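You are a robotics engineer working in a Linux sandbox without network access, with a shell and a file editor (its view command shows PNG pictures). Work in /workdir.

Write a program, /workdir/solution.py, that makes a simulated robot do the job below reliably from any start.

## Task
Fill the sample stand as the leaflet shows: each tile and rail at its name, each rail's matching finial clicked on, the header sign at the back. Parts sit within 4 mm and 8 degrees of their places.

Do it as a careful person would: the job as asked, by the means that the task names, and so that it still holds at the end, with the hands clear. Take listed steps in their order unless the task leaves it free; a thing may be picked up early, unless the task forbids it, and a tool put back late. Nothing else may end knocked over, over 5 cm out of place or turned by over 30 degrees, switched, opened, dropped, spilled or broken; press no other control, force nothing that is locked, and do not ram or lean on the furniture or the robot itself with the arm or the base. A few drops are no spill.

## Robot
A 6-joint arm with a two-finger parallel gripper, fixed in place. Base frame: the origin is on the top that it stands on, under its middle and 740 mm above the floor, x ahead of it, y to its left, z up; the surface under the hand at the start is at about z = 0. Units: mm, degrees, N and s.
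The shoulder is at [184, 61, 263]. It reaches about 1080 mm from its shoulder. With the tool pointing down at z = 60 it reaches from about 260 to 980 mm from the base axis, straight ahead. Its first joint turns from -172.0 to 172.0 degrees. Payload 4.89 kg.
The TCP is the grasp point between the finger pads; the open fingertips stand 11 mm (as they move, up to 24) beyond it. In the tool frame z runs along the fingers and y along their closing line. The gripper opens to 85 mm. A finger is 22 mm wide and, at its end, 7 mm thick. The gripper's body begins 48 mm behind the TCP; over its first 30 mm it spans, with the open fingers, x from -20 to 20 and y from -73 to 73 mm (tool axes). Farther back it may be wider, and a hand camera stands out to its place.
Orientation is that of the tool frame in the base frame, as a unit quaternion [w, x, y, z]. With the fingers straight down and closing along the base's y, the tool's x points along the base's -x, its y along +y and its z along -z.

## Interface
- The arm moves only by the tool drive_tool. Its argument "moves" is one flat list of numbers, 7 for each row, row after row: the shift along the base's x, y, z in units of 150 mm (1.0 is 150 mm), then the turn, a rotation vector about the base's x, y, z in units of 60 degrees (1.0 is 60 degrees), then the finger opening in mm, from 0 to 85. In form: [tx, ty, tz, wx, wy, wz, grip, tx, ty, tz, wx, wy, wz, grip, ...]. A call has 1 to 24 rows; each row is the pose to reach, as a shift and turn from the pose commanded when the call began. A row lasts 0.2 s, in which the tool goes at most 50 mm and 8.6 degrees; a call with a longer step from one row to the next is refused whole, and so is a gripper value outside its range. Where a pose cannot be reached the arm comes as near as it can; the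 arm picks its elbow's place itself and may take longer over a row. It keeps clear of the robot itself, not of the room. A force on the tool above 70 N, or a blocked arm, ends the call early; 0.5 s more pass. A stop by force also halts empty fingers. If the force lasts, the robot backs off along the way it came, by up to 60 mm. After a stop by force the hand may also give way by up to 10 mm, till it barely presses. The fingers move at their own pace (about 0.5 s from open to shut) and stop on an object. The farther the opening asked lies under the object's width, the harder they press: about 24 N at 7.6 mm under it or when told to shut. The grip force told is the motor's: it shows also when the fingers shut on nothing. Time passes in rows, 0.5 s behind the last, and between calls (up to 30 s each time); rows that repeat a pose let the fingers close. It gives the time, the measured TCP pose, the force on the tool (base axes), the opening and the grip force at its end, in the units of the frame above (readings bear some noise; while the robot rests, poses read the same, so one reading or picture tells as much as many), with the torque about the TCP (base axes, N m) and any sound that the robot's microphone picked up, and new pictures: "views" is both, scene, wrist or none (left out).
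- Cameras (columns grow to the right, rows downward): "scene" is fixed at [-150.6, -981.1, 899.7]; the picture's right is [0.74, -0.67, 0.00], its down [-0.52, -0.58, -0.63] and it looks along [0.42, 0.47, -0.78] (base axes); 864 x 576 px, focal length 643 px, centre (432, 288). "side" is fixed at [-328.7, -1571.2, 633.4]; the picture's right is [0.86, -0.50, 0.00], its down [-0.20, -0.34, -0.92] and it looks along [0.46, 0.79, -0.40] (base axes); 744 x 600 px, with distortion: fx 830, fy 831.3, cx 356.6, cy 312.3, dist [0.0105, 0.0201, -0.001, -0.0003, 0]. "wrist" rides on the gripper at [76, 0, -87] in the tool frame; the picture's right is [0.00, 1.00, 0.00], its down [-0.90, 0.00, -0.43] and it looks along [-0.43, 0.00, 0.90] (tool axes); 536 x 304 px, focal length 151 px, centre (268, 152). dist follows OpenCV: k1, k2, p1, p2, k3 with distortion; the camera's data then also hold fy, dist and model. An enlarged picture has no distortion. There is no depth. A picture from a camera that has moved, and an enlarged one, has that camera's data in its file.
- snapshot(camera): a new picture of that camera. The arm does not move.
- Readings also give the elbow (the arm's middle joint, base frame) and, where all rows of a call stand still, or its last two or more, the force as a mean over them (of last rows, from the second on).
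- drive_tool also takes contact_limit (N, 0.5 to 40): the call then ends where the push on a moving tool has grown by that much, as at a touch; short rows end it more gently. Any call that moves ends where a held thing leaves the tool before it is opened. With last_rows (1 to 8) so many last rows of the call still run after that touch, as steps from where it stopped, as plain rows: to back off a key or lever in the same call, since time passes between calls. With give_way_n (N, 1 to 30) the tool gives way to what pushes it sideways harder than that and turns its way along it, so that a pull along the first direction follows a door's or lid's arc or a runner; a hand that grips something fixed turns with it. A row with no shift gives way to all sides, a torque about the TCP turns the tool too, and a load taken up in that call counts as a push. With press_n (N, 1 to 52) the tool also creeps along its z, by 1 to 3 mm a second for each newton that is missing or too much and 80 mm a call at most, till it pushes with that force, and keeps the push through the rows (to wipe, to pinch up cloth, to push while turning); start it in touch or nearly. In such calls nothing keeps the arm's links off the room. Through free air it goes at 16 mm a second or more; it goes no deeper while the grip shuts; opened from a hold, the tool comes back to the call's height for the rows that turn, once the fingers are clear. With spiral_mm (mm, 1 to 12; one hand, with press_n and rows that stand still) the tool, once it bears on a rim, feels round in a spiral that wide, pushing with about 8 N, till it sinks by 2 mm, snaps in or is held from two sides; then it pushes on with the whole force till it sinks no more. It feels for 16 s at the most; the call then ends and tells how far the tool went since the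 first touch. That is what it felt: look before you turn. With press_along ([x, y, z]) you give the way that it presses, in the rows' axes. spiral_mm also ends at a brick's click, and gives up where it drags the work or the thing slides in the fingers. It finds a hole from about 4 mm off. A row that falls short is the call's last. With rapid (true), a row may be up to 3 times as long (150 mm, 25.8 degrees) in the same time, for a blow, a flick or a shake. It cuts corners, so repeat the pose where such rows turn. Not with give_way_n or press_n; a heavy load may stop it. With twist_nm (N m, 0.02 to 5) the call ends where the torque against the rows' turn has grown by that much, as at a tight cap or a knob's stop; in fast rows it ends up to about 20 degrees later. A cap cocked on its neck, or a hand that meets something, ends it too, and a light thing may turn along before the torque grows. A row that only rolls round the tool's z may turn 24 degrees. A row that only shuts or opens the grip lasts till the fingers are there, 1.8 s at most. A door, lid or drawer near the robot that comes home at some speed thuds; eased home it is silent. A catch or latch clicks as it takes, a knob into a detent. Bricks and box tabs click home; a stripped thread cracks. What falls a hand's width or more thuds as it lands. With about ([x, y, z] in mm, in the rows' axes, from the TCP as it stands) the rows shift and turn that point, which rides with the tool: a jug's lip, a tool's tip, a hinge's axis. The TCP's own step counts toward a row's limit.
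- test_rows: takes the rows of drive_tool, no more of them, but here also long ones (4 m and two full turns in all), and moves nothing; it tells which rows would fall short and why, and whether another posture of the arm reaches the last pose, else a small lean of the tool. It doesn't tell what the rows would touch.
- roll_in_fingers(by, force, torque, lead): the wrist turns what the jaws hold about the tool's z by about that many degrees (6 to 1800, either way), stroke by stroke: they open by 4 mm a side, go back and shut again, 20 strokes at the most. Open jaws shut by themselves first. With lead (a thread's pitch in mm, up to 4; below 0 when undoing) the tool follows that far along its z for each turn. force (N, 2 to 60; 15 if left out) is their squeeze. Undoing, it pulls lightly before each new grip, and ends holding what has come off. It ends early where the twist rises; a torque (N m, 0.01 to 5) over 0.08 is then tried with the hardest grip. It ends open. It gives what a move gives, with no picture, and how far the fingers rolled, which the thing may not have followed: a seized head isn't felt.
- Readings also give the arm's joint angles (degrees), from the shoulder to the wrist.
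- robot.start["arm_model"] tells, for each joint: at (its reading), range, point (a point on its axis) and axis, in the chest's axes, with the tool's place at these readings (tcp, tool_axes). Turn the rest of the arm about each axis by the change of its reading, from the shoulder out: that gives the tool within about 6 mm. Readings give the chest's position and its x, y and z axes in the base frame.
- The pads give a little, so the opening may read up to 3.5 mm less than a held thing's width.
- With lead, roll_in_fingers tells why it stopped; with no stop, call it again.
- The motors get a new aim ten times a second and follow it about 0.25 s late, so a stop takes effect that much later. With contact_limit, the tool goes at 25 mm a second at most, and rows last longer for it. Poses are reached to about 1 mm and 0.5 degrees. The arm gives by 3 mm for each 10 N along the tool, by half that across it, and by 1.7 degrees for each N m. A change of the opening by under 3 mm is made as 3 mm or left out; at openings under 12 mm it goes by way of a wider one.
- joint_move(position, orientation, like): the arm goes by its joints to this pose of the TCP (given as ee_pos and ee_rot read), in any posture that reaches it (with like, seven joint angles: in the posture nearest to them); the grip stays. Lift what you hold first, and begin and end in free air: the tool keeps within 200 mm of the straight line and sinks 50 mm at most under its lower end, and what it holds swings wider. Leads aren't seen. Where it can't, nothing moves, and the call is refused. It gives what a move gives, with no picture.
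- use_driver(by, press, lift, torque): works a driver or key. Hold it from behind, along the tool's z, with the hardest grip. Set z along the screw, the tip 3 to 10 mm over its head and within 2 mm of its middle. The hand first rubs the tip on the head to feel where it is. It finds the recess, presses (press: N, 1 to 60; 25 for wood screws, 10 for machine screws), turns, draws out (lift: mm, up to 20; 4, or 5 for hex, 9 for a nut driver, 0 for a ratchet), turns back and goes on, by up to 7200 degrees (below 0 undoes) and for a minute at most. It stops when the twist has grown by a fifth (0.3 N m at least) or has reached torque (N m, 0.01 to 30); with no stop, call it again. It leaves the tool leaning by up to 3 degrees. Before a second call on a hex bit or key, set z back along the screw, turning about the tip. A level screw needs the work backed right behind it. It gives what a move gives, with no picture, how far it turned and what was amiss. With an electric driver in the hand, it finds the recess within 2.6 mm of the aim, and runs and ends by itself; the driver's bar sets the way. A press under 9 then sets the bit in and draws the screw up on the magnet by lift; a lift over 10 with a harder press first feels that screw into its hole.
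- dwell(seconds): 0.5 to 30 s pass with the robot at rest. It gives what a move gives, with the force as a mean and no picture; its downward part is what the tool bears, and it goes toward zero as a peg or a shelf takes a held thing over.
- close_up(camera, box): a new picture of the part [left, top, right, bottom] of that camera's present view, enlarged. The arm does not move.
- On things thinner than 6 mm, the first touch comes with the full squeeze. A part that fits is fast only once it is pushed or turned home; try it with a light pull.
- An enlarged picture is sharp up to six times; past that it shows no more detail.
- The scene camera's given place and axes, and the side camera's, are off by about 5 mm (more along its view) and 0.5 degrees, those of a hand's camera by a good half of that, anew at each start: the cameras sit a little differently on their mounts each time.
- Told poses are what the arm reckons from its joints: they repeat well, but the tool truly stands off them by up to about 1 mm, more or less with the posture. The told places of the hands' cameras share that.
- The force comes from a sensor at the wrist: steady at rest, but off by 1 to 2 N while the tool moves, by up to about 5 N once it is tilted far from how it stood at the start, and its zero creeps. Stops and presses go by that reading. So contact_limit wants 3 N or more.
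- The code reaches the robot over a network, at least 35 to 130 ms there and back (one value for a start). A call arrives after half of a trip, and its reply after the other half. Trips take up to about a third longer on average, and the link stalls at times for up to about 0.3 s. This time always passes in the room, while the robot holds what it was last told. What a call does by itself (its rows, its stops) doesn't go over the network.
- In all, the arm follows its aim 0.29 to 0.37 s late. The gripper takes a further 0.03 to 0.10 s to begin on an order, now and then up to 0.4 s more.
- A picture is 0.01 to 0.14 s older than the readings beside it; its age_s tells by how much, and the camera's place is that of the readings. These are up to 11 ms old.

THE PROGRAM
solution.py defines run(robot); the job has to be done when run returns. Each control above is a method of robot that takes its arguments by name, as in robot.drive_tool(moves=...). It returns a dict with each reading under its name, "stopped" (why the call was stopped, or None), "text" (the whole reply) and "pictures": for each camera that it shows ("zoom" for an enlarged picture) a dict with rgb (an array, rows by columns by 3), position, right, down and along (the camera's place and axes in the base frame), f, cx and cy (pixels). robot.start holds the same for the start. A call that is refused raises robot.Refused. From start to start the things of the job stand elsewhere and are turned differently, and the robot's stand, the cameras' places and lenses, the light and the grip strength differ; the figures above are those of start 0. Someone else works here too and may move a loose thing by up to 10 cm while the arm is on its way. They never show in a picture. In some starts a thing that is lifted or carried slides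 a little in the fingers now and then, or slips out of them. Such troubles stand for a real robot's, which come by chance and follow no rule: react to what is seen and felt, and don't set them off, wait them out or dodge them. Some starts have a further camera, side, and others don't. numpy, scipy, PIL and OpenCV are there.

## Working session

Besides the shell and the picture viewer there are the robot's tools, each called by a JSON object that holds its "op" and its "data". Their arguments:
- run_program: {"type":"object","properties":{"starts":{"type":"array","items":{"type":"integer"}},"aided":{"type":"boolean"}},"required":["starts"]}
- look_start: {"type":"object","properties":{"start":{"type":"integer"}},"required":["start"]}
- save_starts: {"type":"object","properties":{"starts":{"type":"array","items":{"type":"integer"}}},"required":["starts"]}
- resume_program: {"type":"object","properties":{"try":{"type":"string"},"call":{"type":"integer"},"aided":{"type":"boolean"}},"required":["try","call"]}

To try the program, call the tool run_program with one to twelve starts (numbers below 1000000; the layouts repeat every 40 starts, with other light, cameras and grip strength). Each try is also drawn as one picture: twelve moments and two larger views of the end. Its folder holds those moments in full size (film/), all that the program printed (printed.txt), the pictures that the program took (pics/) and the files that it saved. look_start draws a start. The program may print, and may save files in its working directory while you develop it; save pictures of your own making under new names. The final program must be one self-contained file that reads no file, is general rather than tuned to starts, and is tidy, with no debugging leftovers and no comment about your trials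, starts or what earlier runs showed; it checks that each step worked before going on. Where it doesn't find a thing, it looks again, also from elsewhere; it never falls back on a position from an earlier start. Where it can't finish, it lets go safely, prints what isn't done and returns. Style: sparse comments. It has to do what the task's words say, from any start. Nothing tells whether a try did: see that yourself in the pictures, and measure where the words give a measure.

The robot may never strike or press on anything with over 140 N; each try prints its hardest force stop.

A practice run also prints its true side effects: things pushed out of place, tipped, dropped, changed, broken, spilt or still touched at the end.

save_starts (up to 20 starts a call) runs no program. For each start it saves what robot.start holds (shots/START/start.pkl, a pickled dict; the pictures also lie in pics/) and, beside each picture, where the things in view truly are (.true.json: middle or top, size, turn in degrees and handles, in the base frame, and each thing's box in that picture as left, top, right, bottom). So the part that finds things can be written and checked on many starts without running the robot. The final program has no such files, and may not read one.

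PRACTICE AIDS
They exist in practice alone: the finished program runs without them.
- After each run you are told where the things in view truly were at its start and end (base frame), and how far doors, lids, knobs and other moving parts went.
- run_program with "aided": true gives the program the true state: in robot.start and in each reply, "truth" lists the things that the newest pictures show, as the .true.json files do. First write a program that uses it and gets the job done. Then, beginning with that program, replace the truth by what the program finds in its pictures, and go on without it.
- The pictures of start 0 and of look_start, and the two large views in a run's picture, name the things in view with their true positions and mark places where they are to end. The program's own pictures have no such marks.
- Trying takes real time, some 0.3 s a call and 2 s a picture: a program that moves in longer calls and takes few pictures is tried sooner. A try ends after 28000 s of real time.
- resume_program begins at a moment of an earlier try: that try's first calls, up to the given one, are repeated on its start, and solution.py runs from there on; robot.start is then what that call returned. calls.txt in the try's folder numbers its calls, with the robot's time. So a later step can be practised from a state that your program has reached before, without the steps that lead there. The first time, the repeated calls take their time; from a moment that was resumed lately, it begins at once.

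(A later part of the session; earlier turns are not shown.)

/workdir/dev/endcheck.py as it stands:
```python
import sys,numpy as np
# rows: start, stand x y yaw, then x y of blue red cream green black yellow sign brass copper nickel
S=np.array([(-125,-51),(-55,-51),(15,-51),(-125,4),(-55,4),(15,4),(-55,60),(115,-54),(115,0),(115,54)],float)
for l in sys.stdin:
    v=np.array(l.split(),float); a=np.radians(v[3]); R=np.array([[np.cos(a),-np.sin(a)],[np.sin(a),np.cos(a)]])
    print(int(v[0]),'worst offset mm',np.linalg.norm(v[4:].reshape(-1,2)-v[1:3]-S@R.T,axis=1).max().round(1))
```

{"op": "run_program", "data": {"starts": [297,298,299,300,301,302,303,304,305,306,307,308]}}

```text
start 297: the program ran to its end; ended at 642 s after 411 calls; force stops 0; side effects: none; picture: runs/046_start297/film.png
truly, at the start (base frame, mm): sample stand middle [518.0, -217.0, 45.0], turned 175.0 degrees; blue enamel tile middle [777.0, -205.0, 47.0], turned 180.0 degrees; red enamel tile middle [873.0, -265.0, 47.0], turned 180.0 degrees; cream enamel tile middle [777.0, -145.0, 47.0], turned 180.0 degrees; green enamel tile middle [873.0, -145.0, 47.0], turned 180.0 degrees; black enamel tile middle [777.0, -265.0, 47.0], turned 180.0 degrees; yellow enamel tile middle [873.0, -205.0, 47.0], turned 180.0 degrees; header sign middle [825.0, -320.0, 49.0], turned 180.0 degrees; brass rail sample middle [230.0, -270.0, 56.0], turned -180.0 degrees; copper rail sample middle [175.0, -270.0, 56.0], turned -180.0 degrees; nickel rail sample middle [285.0, -270.0, 56.0], turned -180.0 degrees; brass finial middle [91.0, -297.0, 16.0], turned 88.0 degrees; copper finial middle [343.0, -25.0, 16.0], turned -144.0 degrees; nickel finial middle [230.0, -175.0,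 25.0], turned 0.0 degrees; stand leaflet middle [284.0, -450.0, 133.0], turned 174.0 degrees; rail board middle [230.0, -220.0, 15.0], turned 180.0 degrees
truly, at the end (base frame, mm): sample stand middle [518.0, -217.0, 45.0], turned 175.0 degrees; blue enamel tile middle [647.0, -176.0, 46.0], turned 175.0 degrees; red enamel tile middle [577.0, -171.0, 46.0], turned 175.0 degrees; cream enamel tile middle [507.0, -165.0, 46.0], turned 175.0 degrees; green enamel tile middle [643.0, -231.0, 70.0], turned 174.0 degrees; black enamel tile middle [573.0, -226.0, 70.0], turned 175.0 degrees; yellow enamel tile middle [503.0, -220.0, 70.0], turned 175.0 degrees; header sign middle [569.0, -281.0, 112.0], turned 175.0 degrees; brass rail sample middle [408.0, -154.0, 55.0], turned 176.0 degrees; copper rail sample middle [404.0, -207.0, 55.0], turned 176.0 degrees; nickel rail sample middle [399.0, -261.0, 55.0], turned 175.0 degrees; brass finial middle [408.0, -154.0, 106.0], turned 83.0 degrees; copper finial middle [404.0, -207.0, 106.0], turned -163.0 degrees; nickel finial middle [399.0, -261.0, 106.0], turned 10.0 degrees; tile board middle [825.0, -220.0, 14.0], turned 180.0 degrees; rail board middle [230.0, -220.0, 15.0], turned 180.0 degrees
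The stand is filled.

start 298: the program ran to its end; ended at 748 s after 487 calls; force stops 0; side effects: none; picture: runs/046_start298/film.png
truly, at the start (base frame, mm): sample stand middle [523.0, -219.0, 45.0], turned -178.0 degrees; blue enamel tile middle [772.0, -218.0, 47.0], turned 179.0 degrees; red enamel tile middle [867.0, -279.0, 47.0], turned 179.0 degrees; cream enamel tile middle [773.0, -158.0, 47.0], turned 179.0 degrees; green enamel tile middle [869.0, -159.0, 47.0], turned 179.0 degrees; black enamel tile middle [771.0, -278.0, 47.0], turned 179.0 degrees; yellow enamel tile middle [868.0, -219.0, 47.0], turned 179.0 degrees; header sign middle [819.0, -333.0, 49.0], turned 179.0 degrees; brass rail sample middle [236.0, -272.0, 56.0], turned -179.0 degrees; copper rail sample middle [181.0, -274.0, 56.0], turned -179.0 degrees; nickel rail sample middle [291.0, -271.0, 56.0], turned -179.0 degrees; brass finial middle [44.0, -281.0, 16.0], turned -28.0 degrees; copper finial middle [319.0, -145.0, 25.0], turned 139.0 degrees; nickel finial middle [347.0, -69.0, 16.0], turned -83.0 degrees; stand leaflet middle [222.0, -456.0, 133.0], turned -177.0 degrees; rail board middle [235.0, -222.0, 15.0], turned -179.0 degrees
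truly, at the end (base frame, mm): sample stand middle [523.0, -219.0, 45.0], turned -178.0 degrees; blue enamel tile middle [646.0, -163.0, 46.0], turned -179.0 degrees; red enamel tile middle [576.0, -165.0, 46.0], turned -178.0 degrees; cream enamel tile middle [506.0, -168.0, 46.0], turned -178.0 degrees; green enamel tile middle [648.0, -219.0, 70.0], turned -178.0 degrees; black enamel tile middle [578.0, -221.0, 70.0], turned -179.0 degrees; yellow enamel tile middle [507.0, -223.0, 70.0], turned -178.0 degrees; header sign middle [580.0, -277.0, 112.0], turned -178.0 degrees; brass rail sample middle [405.0, -168.0, 55.0], turned -180.0 degrees; copper rail sample middle [408.0, -222.0, 55.0], turned -178.0 degrees; nickel rail sample middle [409.0, -276.0, 55.0], turned -179.0 degrees; brass finial middle [405.0, -168.0, 106.0], turned -41.0 degrees; copper finial middle [408.0, -222.0, 106.0], turned 132.0 degrees; nickel finial middle [409.0, -276.0, 106.0], turned -97.0 degrees; tile board middle [820.0, -233.0, 14.0], turned 179.0 degrees; rail board middle [235.0, -222.0, 15.0], turned -179.0 degrees
blue tile: it slipped out of the fingers
copper finial: it slipped out of the fingers
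The stand is filled.

start 299: the program ran to its end; ended at 820 s after 492 calls; force stops 0; side effects: none; picture: runs/046_start299/film.png
truly, at the start (base frame, mm): sample stand middle [527.0, -311.0, 45.0], turned -180.0 degrees; blue enamel tile middle [777.0, -305.0, 47.0], turned 180.0 degrees; red enamel tile middle [873.0, -365.0, 47.0], turned 180.0 degrees; cream enamel tile middle [777.0, -245.0, 47.0], turned 180.0 degrees; green enamel tile middle [873.0, -245.0, 47.0], turned 180.0 degrees; black enamel tile middle [777.0, -365.0, 47.0], turned 180.0 degrees; yellow enamel tile middle [873.0, -305.0, 47.0], turned 180.0 degrees; header sign middle [825.0, -420.0, 49.0], turned 180.0 degrees; brass rail sample middle [230.0, -370.0, 56.0], turned -180.0 degrees; copper rail sample middle [175.0, -370.0, 56.0], turned -180.0 degrees; nickel rail sample middle [285.0, -370.0, 56.0], turned -180.0 degrees; brass finial middle [175.0, -275.0, 25.0], turned 0.0 degrees; copper finial middle [321.0, -246.0, 25.0], turned 127.0 degrees; nickel finial middle [325.0, -159.0, 16.0], turned 11.0 degrees; tile board middle [825.0, -320.0, 14.0], turned 180.0 degrees; stand leaflet middle [280.0, -557.0, 133.0], turned -176.0 degrees
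truly, at the end (base frame, mm): sample stand middle [527.0, -311.0, 45.0], turned -180.0 degrees; blue enamel tile middle [651.0, -259.0, 46.0], turned -180.0 degrees; red enamel tile middle [582.0, -259.0, 46.0], turned 180.0 degrees; cream enamel tile middle [512.0, -260.0, 46.0], turned -180.0 degrees; green enamel tile middle [652.0, -314.0, 70.0], turned 180.0 degrees; black enamel tile middle [582.0, -315.0, 70.0], turned -180.0 degrees; yellow enamel tile middle [512.0, -314.0, 70.0], turned -180.0 degrees; header sign middle [582.0, -372.0, 112.0], turned -180.0 degrees; brass rail sample middle [411.0, -257.0, 55.0], turned -179.0 degrees; copper rail sample middle [412.0, -311.0, 55.0], turned -178.0 degrees; nickel rail sample middle [412.0, -365.0, 55.0], turned 117.0 degrees; brass finial middle [411.0, -257.0, 106.0], turned 36.0 degrees; copper finial middle [412.0, -311.0, 106.0], turned 130.0 degrees; nickel finial middle [412.0, -365.0, 106.0], turned 12.0 degrees; tile board middle [825.0, -320.0, 14.0], turned 180.0 degrees; rail board middle [230.0, -320.0, 15.0], turned 180.0 degrees
nickel rail: it slipped out of the fingers
The stand is filled.

start 300: the program ran to its end; ended at 641 s after 411 calls; force stops 0; side effects: none; picture: runs/046_start300/film.png
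truly, at the start (base frame, mm): sample stand middle [527.0, -322.0, 45.0], turned -178.0 degrees; blue enamel tile middle [777.0, -305.0, 47.0], turned 180.0 degrees; red enamel tile middle [873.0, -365.0, 47.0], turned 180.0 degrees; cream enamel tile middle [777.0, -245.0, 47.0], turned 180.0 degrees; green enamel tile middle [873.0, -245.0, 47.0], turned 180.0 degrees; black enamel tile middle [777.0, -365.0, 47.0], turned 180.0 degrees; yellow enamel tile middle [873.0, -305.0, 47.0], turned 180.0 degrees; header sign middle [825.0, -420.0, 49.0], turned 180.0 degrees; brass rail sample middle [210.0, -381.0, 56.0], turned -176.0 degrees; copper rail sample middle [155.0, -385.0, 56.0], turned -176.0 degrees; nickel rail sample middle [265.0, -376.0, 56.0], turned -176.0 degrees; brass finial middle [119.0, -286.0, 25.0], turned 114.0 degrees; copper finial middle [293.0, -242.0, 25.0], turned -12.0 degrees; nickel finial middle [312.0, -99.0, 16.0], turned 9.0 degrees; tile board middle [825.0, -320.0, 14.0], turned 180.0 degrees
truly, at the end (base frame, mm): sample stand middle [527.0, -322.0, 45.0], turned -178.0 degrees; blue enamel tile middle [650.0, -267.0, 46.0], turned -178.0 degrees; red enamel tile middle [580.0, -269.0, 46.0], turned -179.0 degrees; cream enamel tile middle [510.0, -271.0, 46.0], turned -178.0 degrees; green enamel tile middle [652.0, -322.0, 70.0], turned -179.0 degrees; black enamel tile middle [582.0, -324.0, 70.0], turned -179.0 degrees; yellow enamel tile middle [511.0, -326.0, 70.0], turned -178.0 degrees; header sign middle [583.0, -380.0, 112.0], turned -178.0 degrees; brass rail sample middle [410.0, -271.0, 55.0], turned -177.0 degrees; copper rail sample middle [412.0, -325.0, 55.0], turned -179.0 degrees; nickel rail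 sample middle [413.0, -379.0, 55.0], turned -177.0 degrees; brass finial middle [410.0, -271.0, 106.0], turned 162.0 degrees; copper finial middle [412.0, -325.0, 106.0], turned -6.0 degrees; nickel finial middle [413.0, -379.0, 106.0], turned 8.0 degrees; tile board middle [825.0, -320.0, 14.0], turned 180.0 degrees; rail board middle [206.0, -331.0, 15.0], turned -176.0 degrees
The stand is filled.

start 301: the program ran to its end; ended at 653 s after 399 calls; force stops 0; side effects: none; picture: runs/046_start301/film.png
truly, at the start (base frame, mm): sample stand middle [319.0, -473.0, 45.0], turned -93.0 degrees; blue enamel tile middle [305.0, -223.0, 47.0], turned -90.0 degrees; red enamel tile middle [365.0, -127.0, 47.0], turned -90.0 degrees; cream enamel tile middle [245.0, -223.0, 47.0], turned -90.0 degrees; green enamel tile middle [245.0, -127.0, 47.0], turned -90.0 degrees; black enamel tile middle [365.0, -223.0, 47.0], turned -90.0 degrees; yellow enamel tile middle [305.0, -127.0, 47.0], turned -90.0 degrees; header sign middle [420.0, -175.0, 49.0], turned -90.0 degrees; brass rail sample middle [376.0, -767.0, 56.0], turned -92.0 degrees; copper rail sample middle [375.0, -822.0, 56.0], turned -92.0 degrees; nickel rail sample middle [378.0, -712.0, 56.0], turned -92.0 degrees; brass finial middle [280.0, -819.0, 25.0], turned 88.0 degrees; copper finial middle [174.0, -720.0, 16.0], turned -55.0 degrees; nickel finial middle [117.0, -691.0, 16.0], turned -70.0 degrees; tile board middle [320.0, -175.0, 14.0], turned -90.0 degrees
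truly, at the end (base frame, mm): sample stand middle [319.0, -473.0, 45.0], turned -93.0 degrees; blue enamel tile middle [275.0, -345.0, 46.0], turned -93.0 degrees; red enamel tile middle [271.0, -415.0, 46.0], turned -93.0 degrees; cream enamel tile middle [267.0, -485.0, 46.0], turned -93.0 degrees; green enamel tile middle [330.0, -348.0, 70.0], turned -93.0 degrees; black enamel tile middle [326.0, -418.0, 70.0], turned -93.0 degrees; yellow enamel tile middle [322.0, -488.0, 70.0], turned -93.0 degrees; header sign middle [382.0, -421.0, 112.0], turned -93.0 degrees; brass rail sample middle [259.0, -584.0, 55.0], turned -94.0 degrees; copper rail sample middle [313.0, -587.0, 55.0], turned -93.0 degrees; nickel rail sample middle [367.0, -590.0, 55.0], turned -94.0 degrees; brass finial middle [259.0, -584.0, 106.0], turned 92.0 degrees; copper finial middle [313.0, -587.0, 106.0], turned -43.0 degrees; nickel finial middle [367.0, -590.0, 106.0], turned -54.0 degrees; tile board middle [320.0, -175.0, 14.0], turned -90.0 degrees; rail board middle [326.0, -766.0, 15.0], turned -92.0 degrees
The stand is filled.

start 302: the program ran to its end; ended at 594 s after 389 calls; force stops 0; side effects: none; picture: runs/046_start302/film.png
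truly, at the start (base frame, mm): sample stand middle [320.0, -482.0, 45.0], turned -91.0 degrees; blue enamel tile middle [309.0, -227.0, 47.0], turned -89.0 degrees; red enamel tile middle [367.0, -129.0, 47.0], turned -89.0 degrees; cream enamel tile middle [249.0, -228.0, 47.0], turned -89.0 degrees; green enamel tile middle [247.0, -132.0, 47.0], turned -89.0 degrees; black enamel tile middle [369.0, -225.0, 47.0], turned -89.0 degrees; yellow enamel tile middle [307.0, -131.0, 47.0], turned -89.0 degrees; header sign middle [423.0, -177.0, 49.0], turned -89.0 degrees; brass rail sample middle [370.0, -770.0, 56.0], turned -90.0 degrees; copper rail sample middle [370.0, -825.0, 56.0], turned -90.0 degrees; nickel rail sample middle [370.0, -715.0, 56.0], turned -90.0 degrees; brass finial middle [286.0, -939.0, 16.0], turned 152.0 degrees; copper finial middle [131.0, -663.0, 16.0], turned 139.0 degrees; nickel finial middle [275.0, -770.0, 25.0], turned 90.0 degrees; tile board middle [323.0, -178.0, 14.0], turned -89.0 degrees
truly, at the end (base frame, mm): sample stand middle [320.0, -482.0, 45.0], turned -91.0 degrees; blue enamel tile middle [270.0, -356.0, 46.0], turned -91.0 degrees; red enamel tile middle [270.0, -426.0, 46.0], turned -91.0 degrees; cream enamel tile middle [268.0, -495.0, 46.0], turned -91.0 degrees; green enamel tile middle [326.0, -357.0, 70.0], turned -90.0 degrees; black enamel tile middle [325.0, -427.0, 70.0], turned -90.0 degrees; yellow enamel tile middle [324.0, -496.0, 70.0], turned -91.0 degrees; header sign middle [381.0, -427.0, 112.0], turned -90.0 degrees; brass rail sample middle [265.0, -595.0, 55.0], turned -91.0 degrees; copper rail sample middle [319.0, -596.0, 55.0], turned -90.0 degrees; nickel rail sample middle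 [372.0, -597.0, 55.0], turned -91.0 degrees; brass finial middle [265.0, -595.0, 106.0], turned 163.0 degrees; copper finial middle [319.0, -596.0, 106.0], turned 167.0 degrees; nickel finial middle [372.0, -597.0, 106.0], turned 100.0 degrees; tile board middle [324.0, -178.0, 14.0], turned -89.0 degrees; rail board middle [320.0, -770.0, 15.0], turned -90.0 degrees
The stand is filled.

start 303: the program ran to its end; ended at 794 s after 453 calls; force stops 0; side effects: none; picture: runs/046_start303/film.png
truly, at the start (base frame, mm): sample stand middle [520.0, -300.0, 45.0], turned 180.0 degrees; blue enamel tile middle [777.0, -305.0, 47.0], turned 180.0 degrees; red enamel tile middle [873.0, -365.0, 47.0], turned 180.0 degrees; cream enamel tile middle [777.0, -245.0, 47.0], turned 180.0 degrees; green enamel tile middle [873.0, -245.0, 47.0], turned 180.0 degrees; black enamel tile middle [777.0, -365.0, 47.0], turned 180.0 degrees; yellow enamel tile middle [873.0, -305.0, 47.0], turned 180.0 degrees; header sign middle [825.0, -420.0, 49.0], turned 180.0 degrees; brass rail sample middle [215.0, -378.0, 56.0], turned 176.0 degrees; copper rail sample middle [160.0, -374.0, 56.0], turned 176.0 degrees; nickel rail sample middle [270.0, -381.0, 56.0], turned 176.0 degrees; brass finial middle [166.0, -279.0, 25.0], turned -4.0 degrees; copper finial middle [315.0, -261.0, 25.0], turned -130.0 degrees; nickel finial middle [355.0, -120.0, 16.0], turned 62.0 degrees; stand leaflet middle [272.0, -570.0, 133.0], turned -180.0 degrees; rail board middle [218.0, -328.0, 15.0], turned 176.0 degrees
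truly, at the end (base frame, mm): sample stand middle [520.0, -300.0, 45.0], turned 180.0 degrees; blue enamel tile middle [645.0, -249.0, 46.0], turned -180.0 degrees; red enamel tile middle [575.0, -249.0, 46.0], turned 180.0 degrees; cream enamel tile middle [505.0, -249.0, 46.0], turned 180.0 degrees; green enamel tile middle [645.0, -304.0, 70.0], turned 180.0 degrees; black enamel tile middle [575.0, -304.0, 70.0], turned -180.0 degrees; yellow enamel tile middle [505.0, -304.0, 70.0], turned -180.0 degrees; header sign middle [575.0, -361.0, 112.0], turned 180.0 degrees; brass rail sample middle [405.0, -246.0, 55.0], turned -179.0 degrees; copper rail sample middle [405.0, -300.0, 55.0], turned 179.0 degrees; nickel rail sample middle [405.0, -354.0, 55.0], turned 179.0 degrees; brass finial middle [405.0, -246.0, 106.0], turned 36.0 degrees; copper finial middle [405.0, -300.0, 106.0], turned -129.0 degrees; nickel finial middle [405.0, -354.0, 106.0], turned 50.0 degrees; tile board middle [825.0, -320.0, 14.0], turned -180.0 degrees; rail board middle [218.0, -328.0, 15.0], turned 176.0 degrees
The stand is filled.

start 304: the program ran to its end; ended at 717 s after 432 calls; force stops 0; side effects: none; picture: runs/046_start304/film.png
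truly, at the start (base frame, mm): sample stand middle [304.0, -479.0, 45.0], turned -89.0 degrees; blue enamel tile middle [323.0, -225.0, 47.0], turned -89.0 degrees; red enamel tile middle [381.0, -128.0, 47.0], turned -89.0 degrees; cream enamel tile middle [263.0, -227.0, 47.0], turned -89.0 degrees; green enamel tile middle [261.0, -131.0, 47.0], turned -89.0 degrees; black enamel tile middle [383.0, -224.0, 47.0], turned -89.0 degrees; yellow enamel tile middle [321.0, -129.0, 47.0], turned -89.0 degrees; header sign middle [437.0, -175.0, 49.0], turned -89.0 degrees; brass rail sample middle [370.0, -770.0, 56.0], turned -90.0 degrees; copper rail sample middle [370.0, -825.0, 56.0], turned -90.0 degrees; nickel rail sample middle [370.0, -715.0, 56.0], turned -90.0 degrees; brass finial middle [275.0, -825.0, 25.0], turned 90.0 degrees; copper finial middle [239.0, -713.0, 25.0], turned -36.0 degrees; nickel finial middle [133.0, -697.0, 16.0], turned 86.0 degrees
truly, at the end (base frame, mm): sample stand middle [304.0, -479.0, 45.0], turned -89.0 degrees; blue enamel tile middle [251.0, -354.0, 46.0], turned -89.0 degrees; red enamel tile middle [252.0, -425.0, 46.0], turned -89.0 degrees; cream enamel tile middle [252.0, -495.0, 46.0], turned -89.0 degrees; green enamel tile middle [306.0, -354.0, 70.0], turned -89.0 degrees; black enamel tile middle [307.0, -425.0, 70.0], turned -89.0 degrees; yellow enamel tile middle [307.0, -494.0, 70.0], turned -89.0 degrees; header sign middle [365.0, -424.0, 112.0], turned -89.0 degrees; brass rail sample middle [251.0, -594.0, 55.0], turned -87.0 degrees; copper rail sample middle [304.0, -594.0, 55.0], turned -89.0 degrees; nickel rail sample middle [359.0, -593.0, 55.0], turned -89.0 degrees; brass finial middle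 [251.0, -594.0, 106.0], turned 87.0 degrees; copper finial middle [304.0, -594.0, 106.0], turned -27.0 degrees; nickel finial middle [359.0, -593.0, 106.0], turned 111.0 degrees; rail board middle [320.0, -770.0, 15.0], turned -90.0 degrees; stand leaflet middle [548.0, -733.0, 133.0], turned -89.0 degrees
The stand is filled.

start 305: the program ran to its end; ended at 684 s after 420 calls; force stops 0; side effects: none; picture: runs/046_start305/film.png
truly, at the start (base frame, mm): sample stand middle [528.0, -311.0, 45.0], turned -180.0 degrees; blue enamel tile middle [777.0, -305.0, 47.0], turned 180.0 degrees; red enamel tile middle [873.0, -365.0, 47.0], turned 180.0 degrees; cream enamel tile middle [777.0, -245.0, 47.0], turned 180.0 degrees; green enamel tile middle [873.0, -245.0, 47.0], turned 180.0 degrees; black enamel tile middle [777.0, -365.0, 47.0], turned 180.0 degrees; yellow enamel tile middle [873.0, -305.0, 47.0], turned 180.0 degrees; header sign middle [825.0, -420.0, 49.0], turned 180.0 degrees; brass rail sample middle [230.0, -370.0, 56.0], turned 180.0 degrees; copper rail sample middle [175.0, -370.0, 56.0], turned 180.0 degrees; nickel rail sample middle [285.0, -370.0, 56.0], turned 180.0 degrees; brass finial middle [143.0, -292.0, 25.0], turned 162.0 degrees; copper finial middle [314.0, -146.0, 13.0], turned -175.0 degrees; nickel finial middle [340.0, -101.0, 16.0], turned -157.0 degrees
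truly, at the end (base frame, mm): sample stand middle [528.0, -311.0, 45.0], turned -180.0 degrees; blue enamel tile middle [653.0, -259.0, 46.0], turned -180.0 degrees; red enamel tile middle [582.0, -259.0, 46.0], turned -180.0 degrees; cream enamel tile middle [513.0, -260.0, 46.0], turned -180.0 degrees; green enamel tile middle [653.0, -314.0, 70.0], turned -180.0 degrees; black enamel tile middle [583.0, -314.0, 70.0], turned -180.0 degrees; yellow enamel tile middle [513.0, -315.0, 70.0], turned -180.0 degrees; header sign middle [583.0, -370.0, 112.0], turned -180.0 degrees; brass rail sample middle [413.0, -257.0, 55.0], turned -180.0 degrees; copper rail sample middle [413.0, -311.0, 55.0], turned 180.0 degrees; nickel rail sample middle [413.0, -365.0, 55.0], turned -179.0 degrees; brass finial middle [413.0, -257.0, 106.0], turned -150.0 degrees; copper finial middle [413.0, -311.0, 106.0], turned -150.0 degrees; nickel finial middle [413.0, -365.0, 106.0], turned -170.0 degrees; tile board middle [825.0, -320.0, 14.0], turned 180.0 degrees; rail board middle [230.0, -320.0, 15.0], turned 180.0 degrees
The stand is filled.

start 306: the program ran to its end; ended at 673 s after 412 calls; force stops 0; side effects: none; picture: runs/046_start306/film.png
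truly, at the start (base frame, mm): sample stand middle [516.0, -323.0, 45.0], turned -175.0 degrees; blue enamel tile middle [777.0, -305.0, 47.0], turned 180.0 degrees; red enamel tile middle [873.0, -365.0, 47.0], turned 180.0 degrees; cream enamel tile middle [777.0, -245.0, 47.0], turned 180.0 degrees; green enamel tile middle [873.0, -245.0, 47.0], turned 180.0 degrees; black enamel tile middle [777.0, -365.0, 47.0], turned 180.0 degrees; yellow enamel tile middle [873.0, -305.0, 47.0], turned 180.0 degrees; header sign middle [825.0, -420.0, 49.0], turned 180.0 degrees; brass rail sample middle [230.0, -370.0, 56.0], turned 180.0 degrees; copper rail sample middle [175.0, -370.0, 56.0], turned 180.0 degrees; nickel rail sample middle [285.0, -370.0, 56.0], turned 180.0 degrees; brass finial middle [63.0, -400.0, 16.0], turned -102.0 degrees; copper finial middle [281.0, -173.0, 13.0], turned -112.0 degrees; nickel finial middle [254.0, -161.0, 16.0], turned 124.0 degrees; stand leaflet middle [247.0, -553.0, 133.0], turned 177.0 degrees; rail board middle [230.0, -320.0, 15.0], turned 180.0 degrees
truly, at the end (base frame, mm): sample stand middle [516.0, -323.0, 45.0], turned -175.0 degrees; blue enamel tile middle [636.0, -263.0, 46.0], turned -176.0 degrees; red enamel tile middle [566.0, -268.0, 46.0], turned -176.0 degrees; cream enamel tile middle [497.0, -274.0, 46.0], turned -176.0 degrees; green enamel tile middle [641.0, -318.0, 70.0], turned -176.0 degrees; black enamel tile middle [571.0, -323.0, 70.0], turned -175.0 degrees; yellow enamel tile middle [501.0, -328.0, 70.0], turned -176.0 degrees; header sign middle [575.0, -378.0, 112.0], turned -175.0 degrees; brass rail sample middle [396.0, -279.0, 55.0], turned -176.0 degrees; copper rail sample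 middle [401.0, -332.0, 55.0], turned -175.0 degrees; nickel rail sample middle [406.0, -386.0, 55.0], turned -176.0 degrees; brass finial middle [396.0, -279.0, 106.0], turned 0.0 degrees; copper finial middle [401.0, -332.0, 106.0], turned -115.0 degrees; nickel finial middle [406.0, -386.0, 106.0], turned 96.0 degrees; tile board middle [825.0, -320.0, 14.0], turned 180.0 degrees; rail board middle [230.0, -320.0, 15.0], turned 180.0 degrees
The stand is filled.

start 307: the program ran to its end; ended at 650 s after 386 calls; force stops 0; side effects: none; picture: runs/046_start307/film.png
truly, at the start (base frame, mm): sample stand middle [312.0, -485.0, 45.0], turned -93.0 degrees; blue enamel tile middle [305.0, -223.0, 47.0], turned -90.0 degrees; red enamel tile middle [365.0, -127.0, 47.0], turned -90.0 degrees; cream enamel tile middle [245.0, -223.0, 47.0], turned -90.0 degrees; green enamel tile middle [245.0, -127.0, 47.0], turned -90.0 degrees; black enamel tile middle [365.0, -223.0, 47.0], turned -90.0 degrees; yellow enamel tile middle [305.0, -127.0, 47.0], turned -90.0 degrees; header sign middle [420.0, -175.0, 49.0], turned -90.0 degrees; brass rail sample middle [370.0, -770.0, 56.0], turned -90.0 degrees; copper rail sample middle [370.0, -825.0, 56.0], turned -90.0 degrees; nickel rail sample middle [370.0, -715.0, 56.0], turned -90.0 degrees; brass finial middle [274.0, -859.0, 25.0], turned -33.0 degrees; copper finial middle [227.0, -714.0, 25.0], turned 111.0 degrees; nickel finial middle [275.0, -770.0, 25.0], turned 90.0 degrees
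truly, at the end (base frame, mm): sample stand middle [312.0, -485.0, 45.0], turned -93.0 degrees; blue enamel tile middle [267.0, -358.0, 46.0], turned -93.0 degrees; red enamel tile middle [263.0, -428.0, 46.0], turned -92.0 degrees; cream enamel tile middle [260.0, -498.0, 46.0], turned -93.0 degrees; green enamel tile middle [322.0, -361.0, 70.0], turned -92.0 degrees; black enamel tile middle [318.0, -431.0, 70.0], turned -92.0 degrees; yellow enamel tile middle [315.0, -500.0, 70.0], turned -93.0 degrees; header sign middle [374.0, -434.0, 112.0], turned -93.0 degrees; brass rail sample middle [252.0, -598.0, 55.0], turned -93.0 degrees; copper rail sample middle [306.0, -600.0, 55.0], turned -96.0 degrees; nickel rail sample middle [360.0, -602.0, 55.0], turned -92.0 degrees; brass finial middle [252.0, -598.0, 106.0], turned -25.0 degrees; copper finial middle [306.0, -600.0, 106.0], turned 119.0 degrees; nickel finial middle [360.0, -602.0, 106.0], turned 106.0 degrees; tile board middle [320.0, -175.0, 14.0], turned -90.0 degrees; rail board middle [320.0, -770.0, 15.0], turned -90.0 degrees
The stand is filled.

start 308: the program ran to its end; ended at 942 s after 570 calls; force stops 0; side effects: none; picture: runs/046_start308/film.png
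truly, at the start (base frame, mm): sample stand middle [524.0, -311.0, 45.0], turned 177.0 degrees; blue enamel tile middle [777.0, -305.0, 47.0], turned 180.0 degrees; red enamel tile middle [873.0, -365.0, 47.0], turned 180.0 degrees; cream enamel tile middle [777.0, -245.0, 47.0], turned 180.0 degrees; green enamel tile middle [873.0, -245.0, 47.0], turned 180.0 degrees; black enamel tile middle [777.0, -365.0, 47.0], turned 180.0 degrees; yellow enamel tile middle [873.0, -305.0, 47.0], turned 180.0 degrees; header sign middle [825.0, -420.0, 49.0], turned 180.0 degrees; brass rail sample middle [230.0, -370.0, 56.0], turned -180.0 degrees; copper rail sample middle [175.0, -370.0, 56.0], turned -180.0 degrees; nickel rail sample middle [285.0, -370.0, 56.0], turned -180.0 degrees; brass finial middle [58.0, -393.0, 16.0], turned 10.0 degrees; copper finial middle [312.0, -282.0, 25.0], turned -135.0 degrees; nickel finial middle [329.0, -127.0, 16.0], turned -34.0 degrees; rail board middle [230.0, -320.0, 15.0], turned 180.0 degrees; stand leaflet middle [248.0, -564.0, 133.0], turned -178.0 degrees
truly, at the end (base frame, mm): sample stand middle [524.0, -311.0, 45.0], turned 177.0 degrees; blue enamel tile middle [651.0, -267.0, 46.0], turned 177.0 degrees; red enamel tile middle [582.0, -263.0, 46.0], turned 177.0 degrees; cream enamel tile middle [512.0, -259.0, 46.0], turned 177.0 degrees; green enamel tile middle [649.0, -322.0, 70.0], turned 177.0 degrees; black enamel tile middle [579.0, -319.0, 70.0], turned 177.0 degrees; yellow enamel tile middle [509.0, -315.0, 70.0], turned 177.0 degrees; header sign middle [577.0, -374.0, 112.0], turned 177.0 degrees; brass rail sample middle [412.0, -251.0, 55.0], turned 176.0 degrees; copper rail sample middle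 [409.0, -305.0, 55.0], turned -149.0 degrees; nickel rail sample middle [407.0, -359.0, 55.0], turned -170.0 degrees; brass finial middle [412.0, -251.0, 106.0], turned 129.0 degrees; copper finial middle [409.0, -305.0, 106.0], turned -137.0 degrees; nickel finial middle [407.0, -359.0, 106.0], turned -48.0 degrees; tile board middle [825.0, -320.0, 14.0], turned -180.0 degrees; rail board middle [230.0, -320.0, 15.0], turned -180.0 degrees
nickel rail: it slipped out of the fingers
copper rail: it slipped out of the fingers
copper rail: the fingers did not get hold of it
The stand is filled.
```

```bash
cd /workdir; cmp solution.py runs/046_start308/solution.py && cmp solution.py /tmp/final_v14.py && echo same; grep -n "^import\|^from" solution.py | tr '\n' ';'; echo; grep -n "print(" solution.py | cut -c1-110
python3 dev/endcheck.py <<'E'
297 518 -217 175 647 -176 577 -171 507 -165 643 -231 573 -226 503 -220 569 -281 408 -154 404 -207 399 -261
298 523 -219 -178 646 -163 576 -165 506 -168 648 -219 578 -221 507 -223 580 -277 405 -168 408 -222 409 -276
299 527 -311 180 651 -259 582 -259 512 -260 652 -314 582 -315 512 -314 582 -372 411 -257 412 -311 412 -365
300 527 -322 -178 650 -267 580 -269 510 -271 652 -322 582 -324 511 -326 583 -380 410 -271 412 -325 413 -379
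301 319 -473 -93 275 -345 271 -415 267 -485 330 -348 326 -418 322 -488 382 -421 259 -584 313 -587 367 -590
302 320 -482 -91 270 -356 270 -426 268 -495 326 -357 325 -427 324 -496 381 -427 265 -595 319 -596 372 -597
303 520 -300 180 645 -249 575 -249 505 -249 645 -304 575 -304 505 -304 575 -361 405 -246 405 -300 405 -354
304 304 -479 -89 251 -354 252 -425 252 -495 306 -354 307 -425 307 -494 365 -424 251 -594 304 -594 359 -593
305 528 -311 180 653 -259 582 -259 513 -260 653 -314 583 -314 513 -315 583 -370 413 -257 413 -311 413 -365
306 516 -323 -175 636 -263 566 -268 497 -274 641 -318 571 -323 501 -328 575 -378 396 -279 401 -332 406 -386
307 312 -485 -93 267 -358 263 -428 260 -498 322 -361 318 -431 315 -500 374 -434 252 -598 306 -600 360 -602
308 524 -311 177 651 -267 582 -263 512 -259 649 -322 579 -319 509 -315 577 -374 412 -251 409 -305 407 -359
E
```

```text
same
5:import collections;6:import contextlib;7:import copy;8:import functools;9:import heapq;10:import itertools;11:import operator;12:import re;14:import cv2;15:import numpy as np;16:from scipy.optimize import linear_sum_assignment;17:from scipy.spatial.transform import Rotation;
2044:                    return print(f'{part.name}: it is not to be found')
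2051:                print(f'{part.name}: {trouble}')
2092:            print(f'Given up: {trouble}')
2094:    print('Not in place: ' + ', '.join(left) if left else 'The stand is filled.')
297 worst offset mm 1.5
298 worst offset mm 1.6
299 worst offset mm 1.4
300 worst offset mm 1.4
301 worst offset mm 1.0
302 worst offset mm 1.4
303 worst offset mm 1.0
304 worst offset mm 2.2
305 worst offset mm 1.4
306 worst offset mm 1.9
307 worst offset mm 1.1
308 worst offset mm 1.2
```

View /workdir/runs/046_start308/film.png

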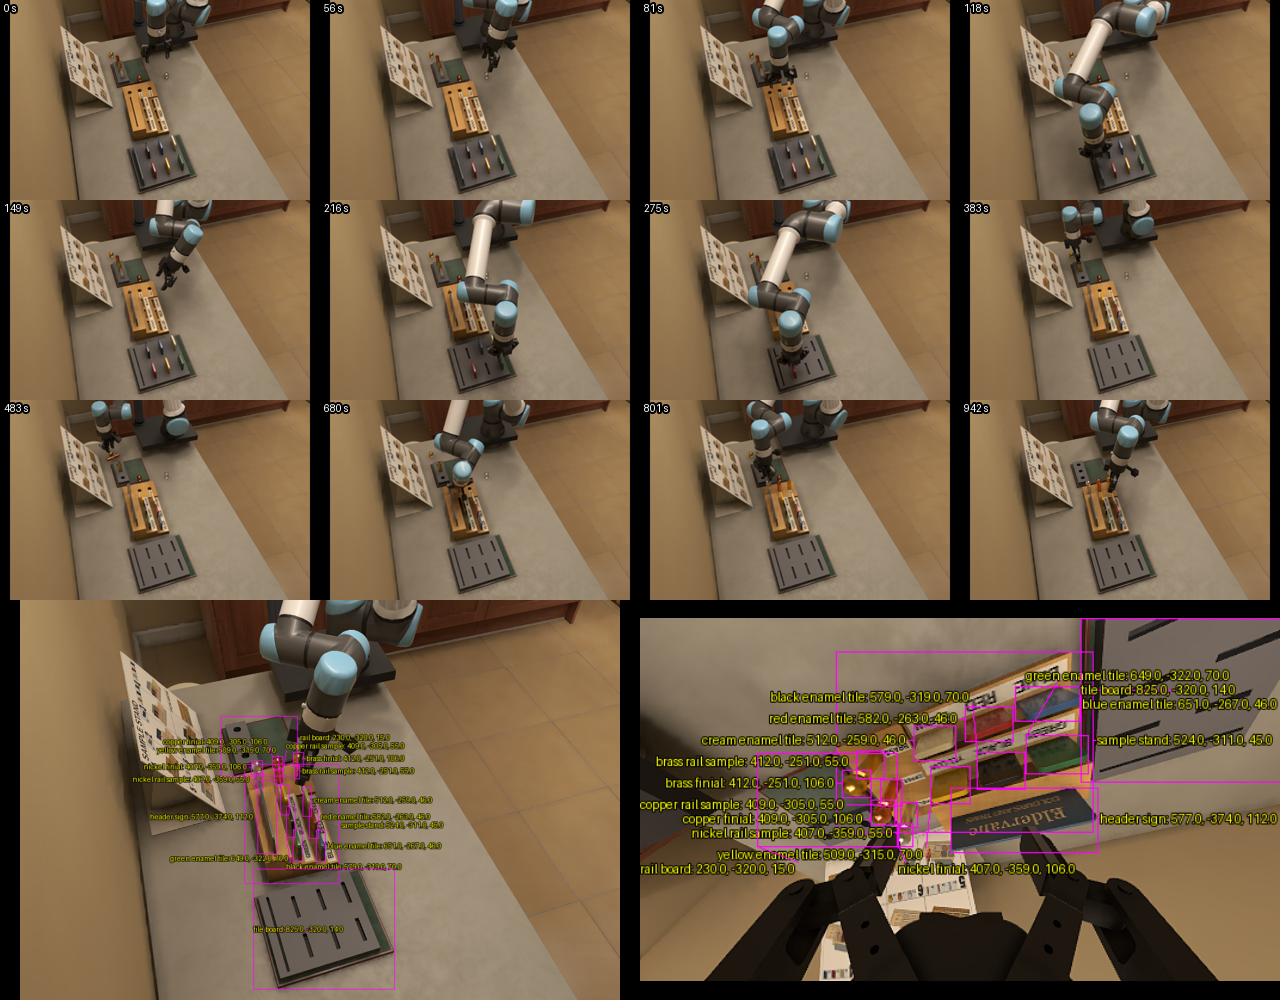

